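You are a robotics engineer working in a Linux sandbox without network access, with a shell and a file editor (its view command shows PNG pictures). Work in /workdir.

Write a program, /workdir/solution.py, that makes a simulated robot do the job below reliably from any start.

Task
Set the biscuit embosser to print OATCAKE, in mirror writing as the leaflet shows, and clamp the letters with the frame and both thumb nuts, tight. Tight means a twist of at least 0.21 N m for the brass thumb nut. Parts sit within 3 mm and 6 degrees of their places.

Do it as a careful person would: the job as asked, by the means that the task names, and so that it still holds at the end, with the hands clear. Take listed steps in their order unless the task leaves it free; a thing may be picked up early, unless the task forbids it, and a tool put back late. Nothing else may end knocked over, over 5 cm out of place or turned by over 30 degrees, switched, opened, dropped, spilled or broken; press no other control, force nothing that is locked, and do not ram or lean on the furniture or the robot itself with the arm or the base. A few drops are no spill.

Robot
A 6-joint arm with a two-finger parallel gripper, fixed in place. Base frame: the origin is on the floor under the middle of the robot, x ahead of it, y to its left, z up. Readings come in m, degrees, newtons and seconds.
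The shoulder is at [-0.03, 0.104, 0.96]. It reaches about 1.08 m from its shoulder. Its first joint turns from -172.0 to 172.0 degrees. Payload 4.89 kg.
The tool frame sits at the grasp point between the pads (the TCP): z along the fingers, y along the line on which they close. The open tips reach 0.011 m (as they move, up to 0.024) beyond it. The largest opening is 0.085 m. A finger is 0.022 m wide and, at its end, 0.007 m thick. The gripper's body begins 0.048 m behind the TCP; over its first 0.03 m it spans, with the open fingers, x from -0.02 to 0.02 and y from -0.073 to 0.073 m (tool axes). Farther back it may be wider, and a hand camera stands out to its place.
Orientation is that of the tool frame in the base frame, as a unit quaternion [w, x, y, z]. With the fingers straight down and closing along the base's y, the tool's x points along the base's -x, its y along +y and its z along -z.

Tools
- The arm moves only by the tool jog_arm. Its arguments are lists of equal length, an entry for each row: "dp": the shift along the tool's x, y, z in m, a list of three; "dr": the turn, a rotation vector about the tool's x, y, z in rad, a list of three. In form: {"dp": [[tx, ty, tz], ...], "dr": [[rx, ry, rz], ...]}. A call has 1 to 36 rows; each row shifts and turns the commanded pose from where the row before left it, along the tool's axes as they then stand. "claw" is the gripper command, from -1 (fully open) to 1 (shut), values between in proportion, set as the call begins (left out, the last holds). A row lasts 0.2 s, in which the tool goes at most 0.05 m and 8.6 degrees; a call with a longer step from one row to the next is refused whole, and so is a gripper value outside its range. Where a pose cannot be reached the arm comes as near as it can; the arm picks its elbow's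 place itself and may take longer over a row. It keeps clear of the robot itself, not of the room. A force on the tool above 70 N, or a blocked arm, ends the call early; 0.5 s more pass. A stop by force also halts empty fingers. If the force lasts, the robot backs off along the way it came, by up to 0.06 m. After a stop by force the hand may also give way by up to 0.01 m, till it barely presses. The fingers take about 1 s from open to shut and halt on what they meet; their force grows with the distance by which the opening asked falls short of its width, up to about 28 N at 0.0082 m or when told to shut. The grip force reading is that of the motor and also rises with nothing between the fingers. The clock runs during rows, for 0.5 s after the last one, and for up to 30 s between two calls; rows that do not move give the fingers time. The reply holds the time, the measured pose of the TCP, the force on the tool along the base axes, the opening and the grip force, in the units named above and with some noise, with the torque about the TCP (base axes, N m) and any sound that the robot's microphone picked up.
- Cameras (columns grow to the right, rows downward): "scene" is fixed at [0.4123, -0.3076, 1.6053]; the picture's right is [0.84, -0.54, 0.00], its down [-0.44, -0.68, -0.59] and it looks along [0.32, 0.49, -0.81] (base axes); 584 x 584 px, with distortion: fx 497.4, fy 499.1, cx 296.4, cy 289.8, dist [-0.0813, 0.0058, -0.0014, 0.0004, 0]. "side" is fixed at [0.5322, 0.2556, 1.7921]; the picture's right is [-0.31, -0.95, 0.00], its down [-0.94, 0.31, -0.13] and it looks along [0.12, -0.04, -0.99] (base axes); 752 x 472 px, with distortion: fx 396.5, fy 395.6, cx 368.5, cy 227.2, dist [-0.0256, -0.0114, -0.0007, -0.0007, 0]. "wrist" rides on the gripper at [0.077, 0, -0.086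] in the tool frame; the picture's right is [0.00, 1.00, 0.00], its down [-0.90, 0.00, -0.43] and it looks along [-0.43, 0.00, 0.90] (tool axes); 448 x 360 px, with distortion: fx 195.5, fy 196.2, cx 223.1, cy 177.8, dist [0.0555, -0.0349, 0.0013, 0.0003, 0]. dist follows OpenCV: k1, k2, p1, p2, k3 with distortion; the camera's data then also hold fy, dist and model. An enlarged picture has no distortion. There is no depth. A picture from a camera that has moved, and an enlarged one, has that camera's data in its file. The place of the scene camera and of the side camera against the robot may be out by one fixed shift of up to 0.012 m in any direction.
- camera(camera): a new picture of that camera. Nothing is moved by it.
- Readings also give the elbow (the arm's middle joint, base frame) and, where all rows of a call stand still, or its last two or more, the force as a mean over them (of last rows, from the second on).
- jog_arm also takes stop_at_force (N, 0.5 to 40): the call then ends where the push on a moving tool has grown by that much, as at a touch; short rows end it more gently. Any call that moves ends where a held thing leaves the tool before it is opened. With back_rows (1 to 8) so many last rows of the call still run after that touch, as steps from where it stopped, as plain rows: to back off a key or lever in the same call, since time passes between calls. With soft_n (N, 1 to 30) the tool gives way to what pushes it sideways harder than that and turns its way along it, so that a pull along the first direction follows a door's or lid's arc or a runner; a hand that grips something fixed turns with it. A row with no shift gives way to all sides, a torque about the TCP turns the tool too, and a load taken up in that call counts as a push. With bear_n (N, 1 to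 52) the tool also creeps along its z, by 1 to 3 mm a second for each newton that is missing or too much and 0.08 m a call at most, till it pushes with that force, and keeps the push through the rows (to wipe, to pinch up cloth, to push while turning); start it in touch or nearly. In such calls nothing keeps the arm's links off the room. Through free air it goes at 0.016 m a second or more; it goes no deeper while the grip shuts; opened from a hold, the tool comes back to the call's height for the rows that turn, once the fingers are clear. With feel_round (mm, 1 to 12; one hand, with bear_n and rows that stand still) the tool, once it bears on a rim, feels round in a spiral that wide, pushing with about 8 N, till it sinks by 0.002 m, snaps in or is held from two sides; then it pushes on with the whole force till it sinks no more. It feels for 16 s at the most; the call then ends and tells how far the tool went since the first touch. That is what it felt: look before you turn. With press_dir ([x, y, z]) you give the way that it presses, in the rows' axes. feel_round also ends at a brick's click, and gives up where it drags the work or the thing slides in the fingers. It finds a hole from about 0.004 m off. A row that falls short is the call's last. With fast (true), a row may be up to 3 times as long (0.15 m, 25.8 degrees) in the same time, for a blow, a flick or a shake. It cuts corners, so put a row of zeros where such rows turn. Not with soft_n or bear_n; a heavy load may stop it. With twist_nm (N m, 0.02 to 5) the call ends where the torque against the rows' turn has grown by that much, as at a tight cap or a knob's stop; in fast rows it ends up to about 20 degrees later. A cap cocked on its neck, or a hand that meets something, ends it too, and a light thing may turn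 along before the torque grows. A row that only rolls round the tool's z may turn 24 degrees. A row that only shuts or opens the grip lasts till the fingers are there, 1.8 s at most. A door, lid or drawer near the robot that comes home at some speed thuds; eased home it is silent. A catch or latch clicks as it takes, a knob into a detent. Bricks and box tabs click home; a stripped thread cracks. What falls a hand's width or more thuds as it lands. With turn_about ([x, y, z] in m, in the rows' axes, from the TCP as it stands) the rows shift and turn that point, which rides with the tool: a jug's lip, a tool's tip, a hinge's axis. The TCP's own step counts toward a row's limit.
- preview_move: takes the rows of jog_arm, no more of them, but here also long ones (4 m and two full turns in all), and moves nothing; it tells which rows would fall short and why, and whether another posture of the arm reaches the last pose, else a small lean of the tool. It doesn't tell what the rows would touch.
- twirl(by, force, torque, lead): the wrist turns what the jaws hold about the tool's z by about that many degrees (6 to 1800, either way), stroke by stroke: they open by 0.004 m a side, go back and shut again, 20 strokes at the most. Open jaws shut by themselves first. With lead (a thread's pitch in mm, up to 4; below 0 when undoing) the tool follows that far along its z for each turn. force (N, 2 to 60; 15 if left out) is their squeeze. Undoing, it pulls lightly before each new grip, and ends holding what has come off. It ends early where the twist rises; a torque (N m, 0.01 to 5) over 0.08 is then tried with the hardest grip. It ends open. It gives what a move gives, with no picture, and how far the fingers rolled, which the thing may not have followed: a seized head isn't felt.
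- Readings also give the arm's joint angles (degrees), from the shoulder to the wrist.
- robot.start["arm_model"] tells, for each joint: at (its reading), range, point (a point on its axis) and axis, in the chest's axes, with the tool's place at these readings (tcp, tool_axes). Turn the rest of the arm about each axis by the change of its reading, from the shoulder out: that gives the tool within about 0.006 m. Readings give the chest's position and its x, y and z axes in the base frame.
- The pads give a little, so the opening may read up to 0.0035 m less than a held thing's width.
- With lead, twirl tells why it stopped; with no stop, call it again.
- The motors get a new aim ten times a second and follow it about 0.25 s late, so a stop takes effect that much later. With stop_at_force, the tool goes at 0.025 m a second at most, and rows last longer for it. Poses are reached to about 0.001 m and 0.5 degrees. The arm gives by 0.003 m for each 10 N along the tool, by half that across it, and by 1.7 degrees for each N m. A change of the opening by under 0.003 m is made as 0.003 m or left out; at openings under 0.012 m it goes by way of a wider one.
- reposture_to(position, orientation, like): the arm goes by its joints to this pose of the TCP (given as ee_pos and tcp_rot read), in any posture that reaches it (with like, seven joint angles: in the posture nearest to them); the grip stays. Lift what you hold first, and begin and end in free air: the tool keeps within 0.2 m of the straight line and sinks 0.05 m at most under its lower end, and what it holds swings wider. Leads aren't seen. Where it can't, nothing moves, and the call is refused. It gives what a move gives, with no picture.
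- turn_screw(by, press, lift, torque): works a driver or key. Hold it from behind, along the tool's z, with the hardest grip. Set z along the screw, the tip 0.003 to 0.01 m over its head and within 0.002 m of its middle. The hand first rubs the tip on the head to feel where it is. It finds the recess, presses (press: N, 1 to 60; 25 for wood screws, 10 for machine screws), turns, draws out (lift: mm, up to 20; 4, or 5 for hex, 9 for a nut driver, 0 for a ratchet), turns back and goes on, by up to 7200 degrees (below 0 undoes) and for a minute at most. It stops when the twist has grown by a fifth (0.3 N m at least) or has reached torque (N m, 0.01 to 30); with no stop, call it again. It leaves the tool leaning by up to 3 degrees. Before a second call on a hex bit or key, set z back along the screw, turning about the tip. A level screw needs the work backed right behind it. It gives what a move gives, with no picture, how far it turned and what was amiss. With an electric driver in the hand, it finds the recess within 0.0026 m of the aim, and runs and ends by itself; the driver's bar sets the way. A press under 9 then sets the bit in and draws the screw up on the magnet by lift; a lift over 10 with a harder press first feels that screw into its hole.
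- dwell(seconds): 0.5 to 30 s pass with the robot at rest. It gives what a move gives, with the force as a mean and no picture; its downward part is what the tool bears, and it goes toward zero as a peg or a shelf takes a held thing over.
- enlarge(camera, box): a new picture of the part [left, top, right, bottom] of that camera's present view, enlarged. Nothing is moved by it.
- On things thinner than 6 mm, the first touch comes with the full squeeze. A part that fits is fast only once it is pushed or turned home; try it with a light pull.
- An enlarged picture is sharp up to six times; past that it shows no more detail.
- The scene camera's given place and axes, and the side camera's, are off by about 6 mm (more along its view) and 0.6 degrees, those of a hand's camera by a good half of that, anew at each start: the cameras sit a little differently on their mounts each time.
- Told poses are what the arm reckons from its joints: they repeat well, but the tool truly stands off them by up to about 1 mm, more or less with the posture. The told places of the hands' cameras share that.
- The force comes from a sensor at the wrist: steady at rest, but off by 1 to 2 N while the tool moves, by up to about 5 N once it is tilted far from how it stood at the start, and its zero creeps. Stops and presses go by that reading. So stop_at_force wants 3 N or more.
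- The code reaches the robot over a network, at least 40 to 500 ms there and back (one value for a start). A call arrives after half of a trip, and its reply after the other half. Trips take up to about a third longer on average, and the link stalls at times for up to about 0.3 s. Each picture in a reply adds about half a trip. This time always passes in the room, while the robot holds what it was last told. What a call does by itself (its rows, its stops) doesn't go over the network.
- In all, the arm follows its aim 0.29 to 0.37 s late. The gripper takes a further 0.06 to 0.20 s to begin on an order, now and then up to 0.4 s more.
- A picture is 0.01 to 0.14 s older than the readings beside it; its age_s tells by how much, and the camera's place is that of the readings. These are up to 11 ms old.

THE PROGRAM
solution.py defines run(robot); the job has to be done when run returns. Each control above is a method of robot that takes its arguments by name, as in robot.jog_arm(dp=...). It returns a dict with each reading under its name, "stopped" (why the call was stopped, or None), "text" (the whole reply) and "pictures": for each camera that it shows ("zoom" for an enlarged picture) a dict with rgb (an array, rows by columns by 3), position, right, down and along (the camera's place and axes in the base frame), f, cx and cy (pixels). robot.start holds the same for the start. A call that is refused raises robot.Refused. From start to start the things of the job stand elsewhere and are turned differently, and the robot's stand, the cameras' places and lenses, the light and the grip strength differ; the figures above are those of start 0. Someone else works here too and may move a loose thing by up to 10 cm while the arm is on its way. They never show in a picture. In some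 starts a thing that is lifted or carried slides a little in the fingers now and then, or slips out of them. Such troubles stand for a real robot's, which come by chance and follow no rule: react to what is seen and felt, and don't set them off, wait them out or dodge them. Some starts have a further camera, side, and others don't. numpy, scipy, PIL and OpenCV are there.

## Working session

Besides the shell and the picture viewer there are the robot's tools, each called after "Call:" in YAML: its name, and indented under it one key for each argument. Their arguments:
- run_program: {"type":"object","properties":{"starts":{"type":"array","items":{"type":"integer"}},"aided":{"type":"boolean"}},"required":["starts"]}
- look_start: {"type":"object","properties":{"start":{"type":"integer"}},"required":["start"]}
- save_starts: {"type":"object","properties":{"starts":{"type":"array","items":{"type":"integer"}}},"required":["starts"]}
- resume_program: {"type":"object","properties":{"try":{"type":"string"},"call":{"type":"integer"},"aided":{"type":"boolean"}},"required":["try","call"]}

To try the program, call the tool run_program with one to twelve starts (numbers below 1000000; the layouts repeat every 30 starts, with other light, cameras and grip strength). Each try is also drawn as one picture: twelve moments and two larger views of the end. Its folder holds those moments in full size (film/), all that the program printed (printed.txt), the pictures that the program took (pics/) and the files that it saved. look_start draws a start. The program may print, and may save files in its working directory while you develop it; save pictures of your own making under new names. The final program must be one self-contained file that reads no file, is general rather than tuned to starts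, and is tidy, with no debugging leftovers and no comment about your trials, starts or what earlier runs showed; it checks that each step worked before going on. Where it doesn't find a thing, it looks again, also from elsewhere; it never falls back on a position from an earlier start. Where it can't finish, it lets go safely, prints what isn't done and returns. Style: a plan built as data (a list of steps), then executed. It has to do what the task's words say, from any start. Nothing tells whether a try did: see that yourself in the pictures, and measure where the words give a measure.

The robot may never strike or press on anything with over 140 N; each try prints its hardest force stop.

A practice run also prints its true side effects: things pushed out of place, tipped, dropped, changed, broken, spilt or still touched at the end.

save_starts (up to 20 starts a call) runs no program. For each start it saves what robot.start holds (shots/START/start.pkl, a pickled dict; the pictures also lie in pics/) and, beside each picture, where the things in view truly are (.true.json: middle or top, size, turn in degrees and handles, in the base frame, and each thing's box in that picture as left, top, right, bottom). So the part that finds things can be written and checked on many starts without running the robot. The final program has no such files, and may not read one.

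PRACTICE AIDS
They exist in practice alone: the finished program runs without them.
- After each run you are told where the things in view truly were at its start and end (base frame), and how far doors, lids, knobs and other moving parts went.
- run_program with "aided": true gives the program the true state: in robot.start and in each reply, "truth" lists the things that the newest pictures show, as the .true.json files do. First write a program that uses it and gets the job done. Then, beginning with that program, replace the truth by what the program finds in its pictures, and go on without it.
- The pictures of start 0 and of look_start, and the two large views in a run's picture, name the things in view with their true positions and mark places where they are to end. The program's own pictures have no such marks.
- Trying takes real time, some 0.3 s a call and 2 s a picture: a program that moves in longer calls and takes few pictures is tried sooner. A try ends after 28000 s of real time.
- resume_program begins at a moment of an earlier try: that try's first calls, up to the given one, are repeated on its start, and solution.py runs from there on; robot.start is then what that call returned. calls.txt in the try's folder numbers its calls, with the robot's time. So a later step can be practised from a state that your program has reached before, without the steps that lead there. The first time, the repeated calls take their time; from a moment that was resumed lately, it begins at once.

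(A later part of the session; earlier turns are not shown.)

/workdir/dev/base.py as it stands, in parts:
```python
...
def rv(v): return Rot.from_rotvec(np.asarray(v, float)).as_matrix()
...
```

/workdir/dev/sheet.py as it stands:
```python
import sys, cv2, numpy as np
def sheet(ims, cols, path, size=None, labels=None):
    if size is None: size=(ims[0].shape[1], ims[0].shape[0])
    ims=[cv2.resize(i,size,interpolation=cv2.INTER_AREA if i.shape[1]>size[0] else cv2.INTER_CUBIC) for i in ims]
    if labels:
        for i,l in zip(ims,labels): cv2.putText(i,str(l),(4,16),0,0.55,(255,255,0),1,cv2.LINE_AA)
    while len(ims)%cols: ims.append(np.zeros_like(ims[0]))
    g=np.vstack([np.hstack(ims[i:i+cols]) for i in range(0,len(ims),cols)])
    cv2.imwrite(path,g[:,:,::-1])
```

Call:
run_program:
  starts: [8]

```text
start 8: the program ran to its end; ended at 124 s after 105 calls; force stops 0; side effects: none; picture: runs/006_start8/film.png
truly, at the start (base frame, m): embosser bed middle [0.865, 0.15, 0.774], turned -90.0 degrees; letter o block middle [0.939, 0.36, 0.766], turned 123.0 degrees; letter a block middle [0.989, -0.133, 0.766], turned 23.0 degrees; letter t block middle [0.797, 0.376, 0.765], turned 101.0 degrees; letter c block middle [0.952, 0.037, 0.766], turned -115.0 degrees; letter a block middle [0.639, 0.138, 0.751], turned -22.0 degrees; letter k block middle [0.67, 0.334, 0.765], turned -138.0 degrees; letter e block middle [0.858, -0.18, 0.766], turned -12.0 degrees; clamp frame middle [0.725, 0.15, 0.767], turned -90.0 degrees; brass thumb nut middle [0.654, 0.247, 0.75], turned 96.0 degrees; brass thumb nut middle [0.685, -0.165, 0.758], turned -132.0 degrees; letter l block middle [0.815, -0.05, 0.766], turned -81.0 degrees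; blue prep board middle [0.835, 0.15, 0.752], turned -90.0 degrees
truly, at the end (base frame, m): embosser bed middle [0.865, 0.15, 0.774], turned -90.0 degrees; letter o block middle [0.939, 0.36, 0.766], turned 123.0 degrees; letter a block middle [0.989, -0.133, 0.766], turned 23.0 degrees; letter t block middle [0.797, 0.376, 0.765], turned 101.0 degrees; letter c block middle [0.952, 0.037, 0.766], turned -115.0 degrees; letter a block middle [0.639, 0.138, 0.751], turned -22.0 degrees; letter k block middle [0.67, 0.334, 0.765], turned -138.0 degrees; letter e block middle [0.858, -0.18, 0.766], turned -12.0 degrees; clamp frame middle [0.725, 0.15, 0.767], turned -90.0 degrees; brass thumb nut middle [0.654, 0.247, 0.75], turned 96.0 degrees; brass thumb nut middle [0.685, -0.165, 0.758], turned -132.0 degrees; blue prep board middle [0.835, 0.15, 0.752], turned -90.0 degrees; letter l block middle [0.815, -0.05, 0.766], turned -81.0 degrees; letter r block middle [0.905, 0.42, 0.766], turned -94.0 degrees; embosser leaflet middle [1.108, 0.15, 0.873], turned -90.0 degrees
2, -0.049, 0.999, 0.001] [-0.2, -0.2, 0.4] [0.02, -0.01, 0.0] 0.0 31.9 None
dwell 96.9 [0.7982, 0.1491, 0.9002] [-0.002, -0.049, 0.999, 0.001] [-0.3, -0.3, 0.3] [0.04, -0.03, 0.0] 0.0 32.5 None
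claw 0.3 98.4 [0.7983, 0.1491, 0.9002] [-0.002, -0.049, 0.999, 0.001] [-0.3, -0.2, 0.3] [0.02, -0.02, 0.0] 0.03 0.0 None
dwell 99.4 [0.7983, 0.1491, 0.9003] [-0.002, -0.049, 0.999, 0.001] [-0.4, -0.3, 0.2] [0.04, -0.05, 0.0] 0.03 0.0 None
claw 0 100.6 [0.7983, 0.1491, 0.9002] [-0.002, -0.049, 0.999, 0.001] [-0.3, -0.2, 0.5] [0.02, -0.03, 0.0] 0.0429 0.0 None
dwell 101.6 [0.7983, 0.1491, 0.9003] [-0.002, -0.049, 0.999, 0.001] [-0.3, -0.3, 0.3] [0.03, -0.02, 0.0] 0.0429 0.0 None
go [0.75 0.2  0.95] err mm [-0.3 -0.7 -0.2] deg [-0.08 -0.21 -0.17] None [5.4, 33.2, 0.0, 75.3, 108.7, 90.0, 46.7] [-0.2, 0.4, 0.2] 0.0429
dwell 105.3 [0.7499, 0.1993, 0.9498] [0.001, 0.352, 0.936, 0.001] [0.1, 0.1, 0.1] [-0.03, 0.03, -0.02] 0.0429 0.0 None
claw 107.0 [0.7498, 0.1993, 0.9498] [0.001, 0.352, 0.936, 0.001] [-0.2, 0.3, 0.1] [-0.04, -0.03, -0.01] 0.0851 0.0 None
dwell 108.6 [0.7498, 0.1993, 0.9498] [0.001, 0.352, 0.936, 0.001] [-0.1, 0.1, 0.0] [-0.02, 0.0, -0.02] 0.0851 0.1 None
claw 110.4 [0.7498, 0.1993, 0.9499] [0.001, 0.352, 0.936, 0.001] [0.0, 0.2, 0.2] [-0.04, 0.01, -0.01] 0.0337 0.1 None
dwell 112.0 [0.7499, 0.1993, 0.9499] [0.001, 0.352, 0.936, 0.001] [0.0, 0.3, -0.2] [-0.05, 0.02, -0.01] 0.0337 0.2 None
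go [0.75 0.2  0.95] err mm [ 0.6  0.2 -0.1] deg [ 0.09 -0.21  0.09] None [5.4, 33.3, 0.0, 75.1, 108.6, 89.9, -43.0] [0.0, 0.4, 0.0] 0.0337
dwell 116.8 [0.7507, 0.2001, 0.9499] [0.002, -0.409, 0.912, 0.0] [-0.1, 0.5, -0.1] [-0.08, -0.01, 0.0] 0.0337 0.1 None
claw 118.5 [0.7507, 0.2001, 0.9499] [0.002, -0.409, 0.912, 0.0] [0.0, 0.4, -0.1] [-0.06, 0.0, 0.0] 0.0847 0.1 None
dwell 120.0 [0.7507, 0.2001, 0.9499] [0.002, -0.409, 0.912, 0.0] [0.1, 0.3, 0.0] [-0.07, 0.01, 0.0] 0.0847 0.1 None
claw 121.7 [0.7507, 0.2001, 0.9499] [0.002, -0.409, 0.912, 0.0] [-0.1, 0.4, -0.1] [-0.06, 0.0, 0.01] 0.034 0.0 None
dwell 123.2 [0.7507, 0.2001, 0.9499] [0.002, -0.409, 0.912, 0.0] [0.1, 0.4, -0.1] [-0.06, 0.01, 0.0] 0.034 0.0 None
{'stopped': None, 'text': 'would fall short: row 1 (row 1: joint 3 at its end (1 is at the shoulder); short by 0.104 m and 0.0 degrees; no clear posture reaches the last pose from here)', 'would fall short': 'row 1 (row 1: joint 3 at its end (1 is at the shoulder); short by 0.104 m and 0.0 degrees; no clear posture reaches the last pose from here)', 'pictures': {}}
```

```bash
cd /workdir; head -85 runs/006_start8/printed.txt | cut -c1-150; cd dev; python3 -c "
import pickle
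from sheet import *
L=pickle.load(open('../runs/006_start8/log.pkl','rb'))
sheet([p['rgb'] for p in L[0:8:2]],4,'a.png',(448,358),[p['w'] for p in L[0:8:2]])
sheet([p['rgb'] for p in L[1:8:2]+L[8:]],4,'b.png',(500,500))
"
```

```text
go [0.8  0.15 0.9 ] err mm [ 0.2  0.9 -0.6] deg [0.11 0.11 0.  ] None [1.3, 40.8, 0.0, 70.0, 110.7, 90.1, 1.3] [0.1, 0.0, 0.2] 0.0851
dwell 3.7 [0.8001, 0.1506, 0.8997] [0.0, 0.0, 1.0, 0.0] [-0.2, -0.4, 0.2] [0.03, -0.02, 0.01] 0.0851 0.0 None
dwell 4.8 [0.8001, 0.1506, 0.8997] [0.0, 0.0, 1.0, 0.0] [-0.1, 0.0, 0.2] [-0.02, -0.02, 0.01] 0.0851 0.0 None
dwell 5.8 [0.8001, 0.1506, 0.8997] [0.0, 0.0, 1.0, 0.0] [-0.1, -0.2, 0.1] [0.01, -0.02, 0.0] 0.0851 0.0 None
dwell 6.9 [0.8001, 0.1506, 0.8997] [0.0, 0.0, 1.0, 0.0] [-0.1, -0.3, 0.2] [0.03, -0.01, 0.01] 0.0851 0.0 None
zero 7.8 [0.8001, 0.1506, 0.8997] [0.0, 0.0, 1.0, 0.0] [-0.1, -0.2, 0.1] [0.01, -0.02, 0.01] 0.0851 0.1 None
zero 8.8 [0.8001, 0.1506, 0.8997] [0.0, 0.0, 1.0, 0.0] [0.0, -0.3, 0.2] [0.03, 0.02, 0.0] 0.0851 0.0 None
0.3mm 9.7 [0.8001, 0.1506, 0.8997] [0.0, 0.0, 1.0, 0.0] [-0.1, -0.1, 0.3] [-0.02, 0.0, 0.01] 0.0851 0.0 None
0.3mm 10.7 [0.7996, 0.1497, 0.8996] [0.0, 0.0, 1.0, 0.0] [0.0, 0.1, 0.2] [-0.02, 0.01, 0.0] 0.0851 0.1 None
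0.3mm 11.6 [0.7996, 0.1497, 0.8996] [0.0, 0.0, 1.0, 0.0] [-0.1, -0.1, 0.1] [0.0, 0.0, -0.01] 0.0851 0.1 None
0.3mm 12.5 [0.7987, 0.1504, 0.8998] [0.0, 0.0, 1.0, 0.0] [0.0, 0.0, 0.1] [0.0, 0.01, -0.02] 0.0851 0.1 None
0.3mm 13.5 [0.7987, 0.1504, 0.8998] [0.0, 0.0, 1.0, 0.0] [0.0, 0.0, -0.1] [0.0, 0.01, -0.01] 0.0851 0.0 None
0.3mm 14.4 [0.7987, 0.1504, 0.8998] [0.0, 0.0, 1.0, 0.0] [0.0, -0.1, 0.1] [0.01, 0.01, -0.01] 0.0851 0.0 None
dwell 15.5 [0.7987, 0.1504, 0.8998] [0.0, 0.0, 1.0, 0.0] [0.1, 0.0, 0.2] [0.0, 0.02, -0.01] 0.0851 0.1 None
100mm+0 16.8 [0.7981, 0.2505, 0.9002] [0.0, 0.0, 1.0, -0.001] [-0.2, -0.1, 0.0] [0.02, -0.03, -0.01] 0.0851 0.1 None
dwell 17.8 [0.7981, 0.2504, 0.9002] [0.0, 0.0, 1.0, 0.0] [0.0, -0.1, -0.2] [0.01, 0.0, -0.01] 0.0851 0.0 None
dwell 19.4 [0.7981, 0.2503, 0.9002] [0.0, 0.0, 1.0, 0.0] [-0.4, -0.3, -0.2] [0.03, -0.06, -0.01] 0.0851 0.1 None
100mm+0 20.5 [0.7988, 0.1497, 0.9002] [0.0, 0.0, 1.0, 0.002] [0.1, -0.3, -0.4] [0.02, 0.04, -0.02] 0.0851 0.0 None
dwell 21.6 [0.7988, 0.1501, 0.9] [0.0, 0.0, 1.0, 0.0] [0.1, -0.2, -0.3] [0.02, 0.04, -0.01] 0.0851 0.0 None
dwell 23.1 [0.7988, 0.1501, 0.9] [0.0, 0.0, 1.0, 0.0] [0.3, -0.1, -0.2] [0.0, 0.06, 0.0] 0.0851 0.1 None
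100mm+1 24.4 [0.7983, 0.2506, 0.8996] [0.0, 0.0, 1.0, -0.001] [0.0, -0.3, -0.1] [0.04, 0.01, -0.01] 0.0851 0.1 None
dwell 25.5 [0.7984, 0.2504, 0.8998] [0.0, 0.0, 1.0, 0.0] [0.2, -0.5, 0.0] [0.06, 0.03, -0.02] 0.0851 0.0 None
dwell 27.0 [0.7984, 0.2504, 0.8998] [0.0, 0.0, 1.0, 0.0] [-0.1, -0.2, 0.0] [0.01, -0.02, -0.01] 0.0851 0.0 None
100mm+1 28.5 [0.7984, 0.1498, 0.8998] [0.0, 0.0, 1.0, 0.0] [-0.1, 0.3, -0.1] [-0.06, 0.01, 0.0] 0.0851 0.2 None
dwell 29.6 [0.7985, 0.1498, 0.8998] [0.0, 0.0, 1.0, 0.0] [-0.1, -0.2, -0.2] [0.01, 0.0, 0.0] 0.0851 0.1 None
dwell 31.2 [0.7985, 0.1498, 0.8999] [0.0, 0.0, 1.0, 0.0] [0.0, 0.1, -0.1] [-0.05, 0.03, 0.0] 0.0851 0.0 None
100mm+2 32.7 [0.798, 0.25, 0.8999] [0.0, 0.0, 1.0, 0.0] [-0.2, -0.6, 0.0] [0.07, -0.03, 0.01] 0.0851 0.0 None
dwell 33.7 [0.798, 0.2498, 0.8999] [0.0, 0.0, 1.0, 0.0] [0.1, -0.7, 0.0] [0.08, 0.01, 0.01] 0.0851 0.1 None
dwell 35.3 [0.798, 0.2498, 0.8999] [0.0, 0.0, 1.0, 0.0] [0.0, -0.5, 0.0] [0.06, 0.0, 0.01] 0.0851 0.0 None
100mm+2 36.8 [0.7986, 0.1498, 0.9] [0.0, 0.0, 1.0, 0.0] [0.3, 0.1, -0.6] [-0.02, 0.05, -0.01] 0.0851 0.1 None
dwell 37.9 [0.7986, 0.1499, 0.8999] [0.0, 0.0, 1.0, 0.0] [0.1, 0.0, -0.4] [-0.01, 0.04, -0.01] 0.0851 0.1 None
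dwell 39.4 [0.7986, 0.1499, 0.8999] [0.0, 0.0, 1.0, 0.0] [0.3, 0.1, -0.4] [-0.02, 0.06, 0.0] 0.0851 0.0 None
100mm+3 41.2 [0.7986, 0.25, 0.8998] [0.0, 0.0, 1.0, 0.0] [0.4, -0.6, 0.1] [0.06, 0.06, 0.0] 0.0851 0.0 None
dwell 42.2 [0.7985, 0.2502, 0.9] [0.0, 0.0, 1.0, 0.0] [0.3, -0.5, 0.1] [0.06, 0.04, 0.0] 0.0851 0.1 None
dwell 43.8 [0.7985, 0.2501, 0.9] [0.0, 0.0, 1.0, 0.0] [0.4, -0.5, 0.3] [0.06, 0.05, -0.01] 0.0851 0.1 None
100mm+3 45.5 [0.7983, 0.1498, 0.9001] [0.0, 0.0, 1.0, 0.0] [0.0, 0.2, -0.1] [-0.04, 0.01, 0.0] 0.0851 0.0 None
dwell 46.6 [0.7982, 0.1499, 0.9001] [0.0, 0.0, 1.0, 0.0] [0.2, 0.3, 0.0] [-0.04, 0.04, 0.0] 0.0851 0.1 None
dwell 48.1 [0.7982, 0.1499, 0.9001] [0.0, 0.0, 1.0, 0.0] [0.0, 0.1, 0.0] [-0.02, 0.01, -0.01] 0.0851 0.1 None
100mm+5 50.3 [0.7986, 0.2497, 0.8998] [0.0, 0.0, 1.0, 0.0] [0.0, -0.4, -0.4] [0.05, -0.01, -0.01] 0.0851 0.1 None
dwell 51.3 [0.7986, 0.2497, 0.8998] [0.0, 0.0, 1.0, 0.0] [-0.1, -0.5, -0.3] [0.07, -0.01, -0.01] 0.0851 0.1 None
dwell 52.9 [0.7986, 0.2497, 0.8998] [0.0, 0.0, 1.0, 0.0] [-0.1, -0.4, -0.2] [0.05, -0.02, -0.01] 0.0851 0.1 None
100mm+5 55.0 [0.7984, 0.1498, 0.9001] [0.0, 0.0, 1.0, 0.0] [0.2, 0.0, 0.1] [-0.01, 0.05, -0.01] 0.0851 0.1 None
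dwell 56.1 [0.7984, 0.1498, 0.9001] [0.0, 0.0, 1.0, 0.0] [0.3, 0.0, -0.1] [-0.02, 0.05, -0.01] 0.0851 0.0 None
dwell 57.6 [0.7984, 0.1498, 0.9001] [0.0, 0.0, 1.0, 0.0] [0.4, -0.1, 0.0] [-0.01, 0.07, -0.01] 0.0851 0.0 None
roll 59.6 [0.7986, 0.1498, 0.9003] [0.0, 0.706, 0.708, -0.001] [0.2, 0.0, -0.3] [-0.01, 0.03, -0.01] 0.0851 0.1 None
dwell 61.1 [0.7986, 0.1498, 0.9003] [0.0, 0.706, 0.708, -0.001] [-0.1, 0.0, -0.1] [0.0, 0.01, -0.01] 0.0851 0.0 None
roll 62.6 [0.7981, 0.1491, 0.9004] [-0.001, 0.999, 0.049, -0.001] [0.1, 0.1, 0.1] [-0.02, 0.03, -0.01] 0.0851 0.0 None
dwell 64.2 [0.7981, 0.1491, 0.9004] [-0.001, 0.999, 0.05, -0.001] [0.1, 0.1, 0.1] [-0.03, 0.04, -0.01] 0.0851 0.0 None
roll 66.1 [0.798, 0.1491, 0.9003] [-0.002, 0.67, 0.742, 0.001] [-0.1, -0.1, 0.0] [0.01, -0.01, 0.0] 0.0851 0.0 None
dwell 67.7 [0.798, 0.1491, 0.9003] [-0.002, 0.671, 0.741, 0.001] [-0.1, 0.0, 0.2] [-0.01, 0.01, 0.0] 0.0851 0.1 None
roll 69.7 [0.7982, 0.1492, 0.9006] [-0.002, -0.05, 0.999, 0.001] [-0.1, 0.1, 0.2] [-0.01, -0.01, -0.01] 0.0851 0.0 None
dwell 71.2 [0.7982, 0.1492, 0.9006] [-0.002, -0.049, 0.999, 0.001] [-0.1, 0.1, 0.2] [-0.02, 0.01, -0.01] 0.0851 0.1 None
claw -1 72.2 [0.7982, 0.1492, 0.9006] [-0.002, -0.049, 0.999, 0.001] [-0.1, -0.1, 0.0] [0.01, 0.0, -0.01] 0.0851 0.1 None
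dwell 73.2 [0.7982, 0.1492, 0.9006] [-0.002, -0.049, 0.999, 0.001] [0.0, 0.0, 0.1] [0.0, 0.0, -0.01] 0.0851 0.0 None
claw -0.5 74.8 [0.7982, 0.1492, 0.9006] [-0.002, -0.049, 0.999, 0.001] [-0.1, 0.1, 0.3] [-0.03, 0.0, -0.01] 0.0644 0.1 None
dwell 75.8 [0.7982, 0.1492, 0.9006] [-0.002, -0.049, 0.999, 0.001] [-0.2, -0.1, 0.2] [0.01, -0.02, -0.01] 0.0644 0.1 None
claw -0.2 77.0 [0.7982, 0.1492, 0.9006] [-0.002, -0.049, 0.999, 0.001] [-0.2, 0.0, 0.1] [0.0, 0.0, -0.01] 0.0511 0.0 None
dwell 78.0 [0.7982, 0.1492, 0.9006] [-0.002, -0.049, 0.999, 0.001] [-0.2, 0.0, 0.3] [0.0, -0.02, -0.01] 0.0511 0.0 None
claw 0 79.2 [0.7982, 0.1492, 0.9006] [-0.002, -0.049, 0.999, 0.001] [-0.3, 0.1, 0.0] [-0.02, -0.03, 0.0] 0.0425 0.0 None
dwell 80.2 [0.7982, 0.1492, 0.9006] [-0.002, -0.049, 0.999, 0.001] [0.1, 0.1, 0.2] [-0.02, 0.02, -0.01] 0.0425 0.0 None
claw 0.1 82.1 [0.7982, 0.1492, 0.9006] [-0.002, -0.049, 0.999, 0.001] [-0.2, 0.1, 0.2] [-0.02, -0.01, -0.01] 0.0385 0.1 None
dwell 83.2 [0.7982, 0.1492, 0.9006] [-0.002, -0.049, 0.999, 0.001] [-0.1, -0.2, 0.0] [0.02, 0.0, 0.0] 0.0385 0.0 None
claw 0.2 84.3 [0.7982, 0.1492, 0.9006] [-0.002, -0.049, 0.999, 0.001] [-0.1, 0.0, -0.1] [-0.01, 0.01, -0.01] 0.0344 0.0 None
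dwell 85.3 [0.7982, 0.1492, 0.9006] [-0.002, -0.049, 0.999, 0.001] [0.0, -0.1, 0.2] [-0.01, 0.01, -0.01] 0.0344 0.1 None
claw 0.3 86.5 [0.7982, 0.1492, 0.9006] [-0.002, -0.049, 0.999, 0.001] [-0.1, 0.2, 0.1] [-0.03, 0.0, 0.0] 0.0303 0.0 None
dwell 87.5 [0.7982, 0.1492, 0.9006] [-0.002, -0.049, 0.999, 0.001] [-0.2, 0.1, 0.2] [-0.02, -0.02, -0.01] 0.0303 0.1 None
claw 0.4 88.7 [0.7982, 0.1492, 0.9002] [-0.002, -0.049, 0.999, 0.001] [-0.3, -0.3, 0.3] [0.02, -0.03, -0.01] 0.0252 0.1 None
dwell 89.7 [0.7982, 0.1492, 0.9001] [-0.002, -0.049, 0.999, 0.001] [-0.2, -0.4, 0.4] [0.04, -0.02, 0.0] 0.0252 0.1 None
claw 0.6 91.0 [0.7982, 0.1491, 0.9001] [-0.002, -0.049, 0.999, 0.001] [-0.2, -0.4, 0.2] [0.04, -0.01, 0.0] 0.017 0.1 None
dwell 92.1 [0.7982, 0.1491, 0.9002] [-0.002, -0.049, 0.999, 0.001] [-0.2, -0.2, 0.3] [0.01, -0.01, 0.0] 0.017 0.1 None
claw 0.8 93.4 [0.7982, 0.1491, 0.9002] [-0.002, -0.049, 0.999, 0.001] [-0.3, -0.2, 0.3] [0.02, -0.02, 0.0] 0.0085 0.1 None
dwell 94.5 [0.7982, 0.1492, 0.9002] [-0.002, -0.049, 0.999, 0.001] [-0.3, -0.3, 0.3] [0.03, -0.03, 0.0] 0.0085 0.0 None
claw 1 95.8 [0.7982, 0.1491, 0.9002] [-0.002, -0.049, 0.999, 0.001] [-0.2, -0.2, 0.4] [0.02, -0.01, 0.0] 0.0 31.9 None
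dwell 96.9 [0.7982, 0.1491, 0.9002] [-0.002, -0.049, 0.999, 0.001] [-0.3, -0.3, 0.3] [0.04, -0.03, 0.0] 0.0 32.5 None
claw 0.3 98.4 [0.7983, 0.1491, 0.9002] [-0.002, -0.049, 0.999, 0.001] [-0.3, -0.2, 0.3] [0.02, -0.02, 0.0] 0.03 0.0 None
dwell 99.4 [0.7983, 0.1491, 0.9003] [-0.002, -0.049, 0.999, 0.001] [-0.4, -0.3, 0.2] [0.04, -0.05, 0.0] 0.03 0.0 None
claw 0 100.6 [0.7983, 0.1491, 0.9002] [-0.002, -0.049, 0.999, 0.001] [-0.3, -0.2, 0.5] [0.02, -0.03, 0.0] 0.0429 0.0 None
dwell 101.6 [0.7983, 0.1491, 0.9003] [-0.002, -0.049, 0.999, 0.001] [-0.3, -0.3, 0.3] [0.03, -0.02, 0.0] 0.0429 0.0 None
go [0.75 0.2  0.95] err mm [-0.3 -0.7 -0.2] deg [-0.08 -0.21 -0.17] None [5.4, 33.2, 0.0, 75.3, 108.7, 90.0, 46.7] [-0.2, 0.4, 0.2] 0.0429
dwell 105.3 [0.7499, 0.1993, 0.9498] [0.001, 0.352, 0.936, 0.001] [0.1, 0.1, 0.1] [-0.03, 0.03, -0.02] 0.0429 0.0 None
claw 107.0 [0.7498, 0.1993, 0.9498] [0.001, 0.352, 0.936, 0.001] [-0.2, 0.3, 0.1] [-0.04, -0.03, -0.01] 0.0851 0.0 None
dwell 108.6 [0.7498, 0.1993, 0.9498] [0.001, 0.352, 0.936, 0.001] [-0.1, 0.1, 0.0] [-0.02, 0.0, -0.02] 0.0851 0.1 None
claw 110.4 [0.7498, 0.1993, 0.9499] [0.001, 0.352, 0.936, 0.001] [0.0, 0.2, 0.2] [-0.04, 0.01, -0.01] 0.0337 0.1 None
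dwell 112.0 [0.7499, 0.1993, 0.9499] [0.001, 0.352, 0.936, 0.001] [0.0, 0.3, -0.2] [-0.05, 0.02, -0.01] 0.0337 0.2 None
go [0.75 0.2  0.95] err mm [ 0.6  0.2 -0.1] deg [ 0.09 -0.21  0.09] None [5.4, 33.3, 0.0, 75.1, 108.6, 89.9, -43.0] [0.0, 0.4, 0.0] 0.0337
```

View /workdir/dev/a.png

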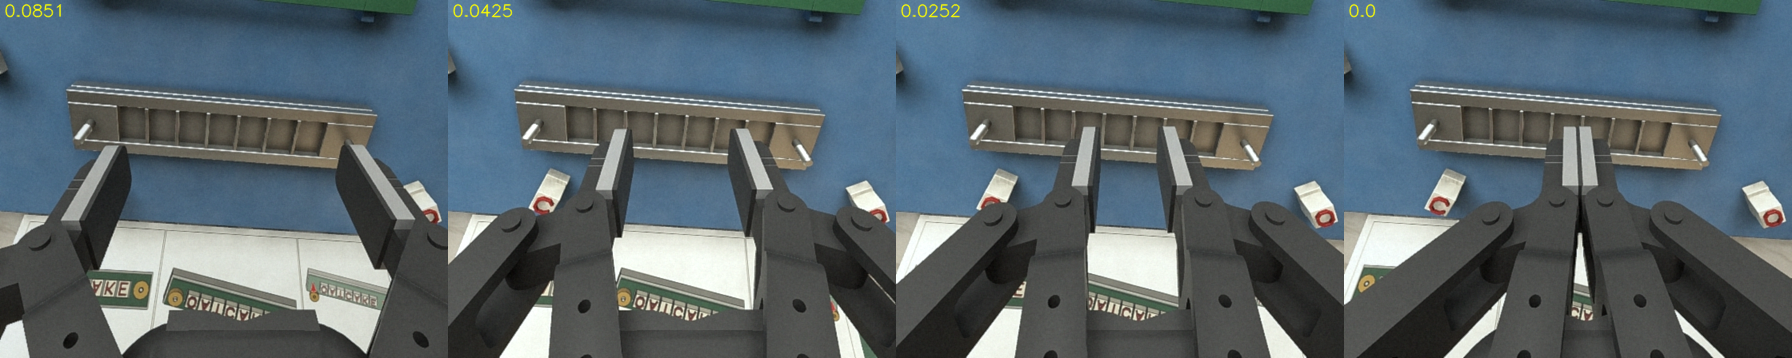

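View /workdir/dev/b.png

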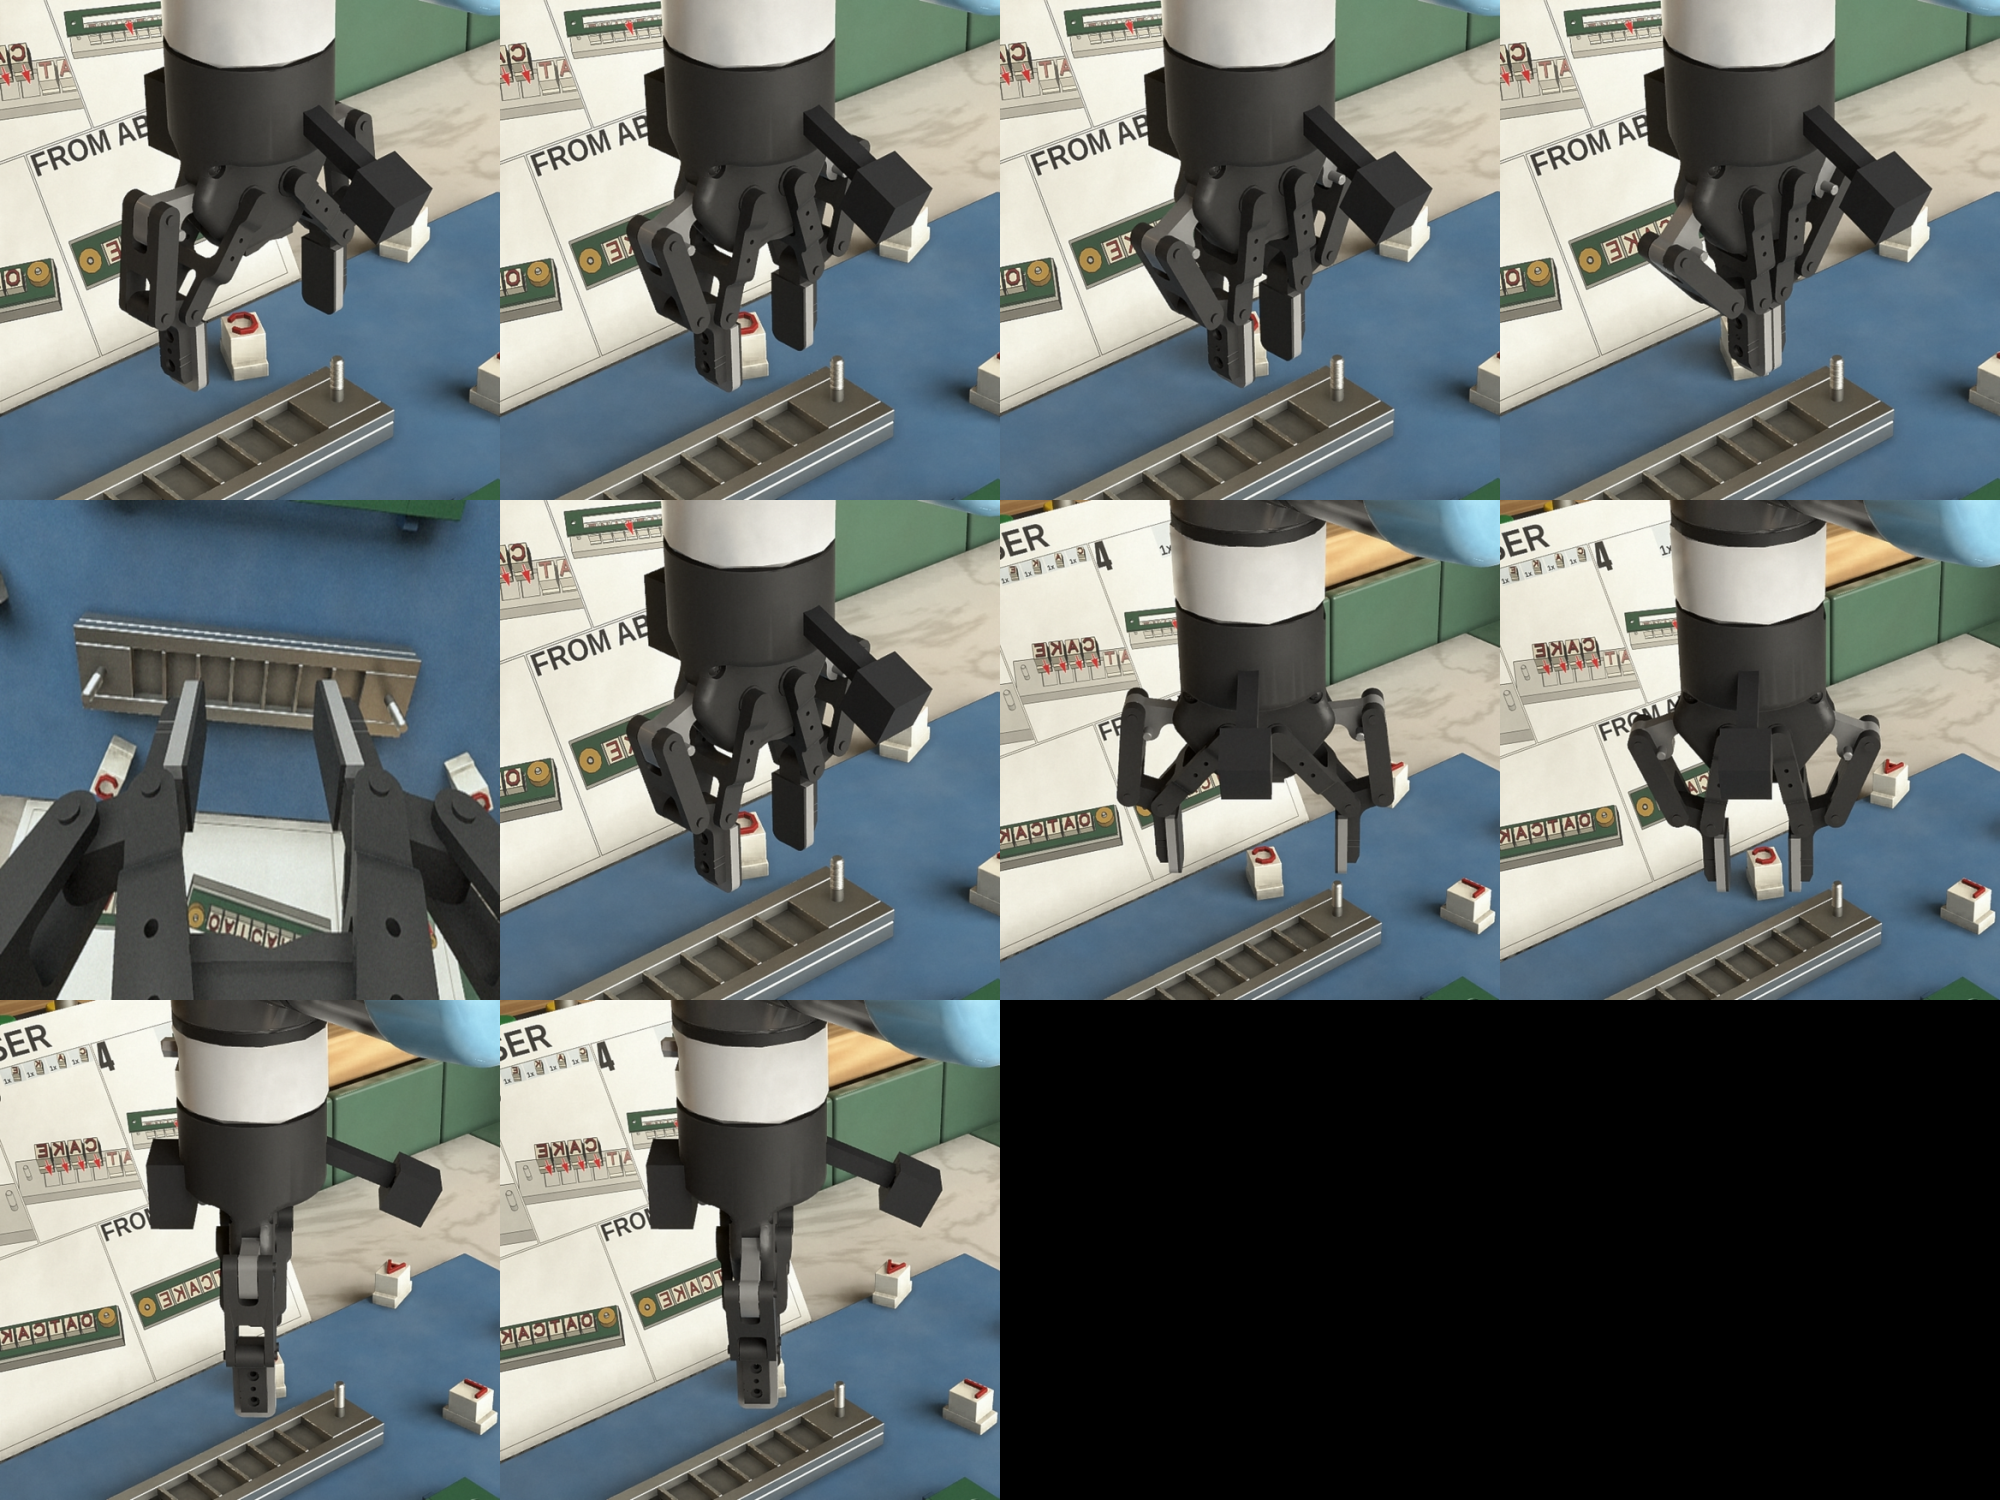

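```bash
cd /workdir/dev && cat > m2.py <<'EOF'
import pickle, numpy as np, cv2
from base import *
from sheet import sheet
L=pickle.load(open('../runs/005_start8/log.pkl','rb'))
cal=np.array([-2.9e-3,0.26e-3,-2.7e-3,1.2e-2,-5.1e-3,2.5e-3])
def cam(p,c):
    Rc=np.array([p['right'],p['down'],p['along']]).T
    return p['position']+Rc@c[:3], Rc@rv(c[3:])
def proj(p,c,X):
    o,R=cam(p,c); d=(X-o)@R
    return np.stack([p['cx']+p['f']*d[...,0]/d[...,2],p['cy']+p['f']*d[...,1]/d[...,2]],-1)
def rect(p,c,yaw,z,h=0.02,n=600):
    g=(np.arange(n)-(n-1)/2)*2*h/n
    X,Y=np.meshgrid(g,-g); R=rv([0,0,np.radians(yaw)])
    P=np.stack([X,Y,0*X],-1)@R.T+[c[0],c[1],z]
    uv=proj(p,cal,P).astype(np.float32)
    im=cv2.remap(p['rgb'],uv[...,0],uv[...,1],cv2.INTER_CUBIC)
    for g in range(0,n,40):
        im[g,::4]=(255,0,0); im[::4,g]=(255,0,0)
    return im
ims=[rect(L[0],(.865,.05),-90,.768,.04,640),rect(L[1],(.865,.15),-90,.768,.04,640),rect(L[2],(.865,.25),-90,.768,.04,640),
 rect(L[3],(.725,.05),-90,.77,.04,640),rect(L[5],(.725,.25),-90,.77,.04,640),rect(L[14],(.685,-.165),-132,.766,.02,640)]
sheet(ims,3,'a.png')
ims=[pickle.load(open(f'../shots/{i}/start.pkl','rb'))['pictures']['wrist']['rgb'] for i in range(30)]
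sheet(ims,6,'b.png',(300,240),range(30))
EOF
python3 m2.py
```

```text
(no output)
```

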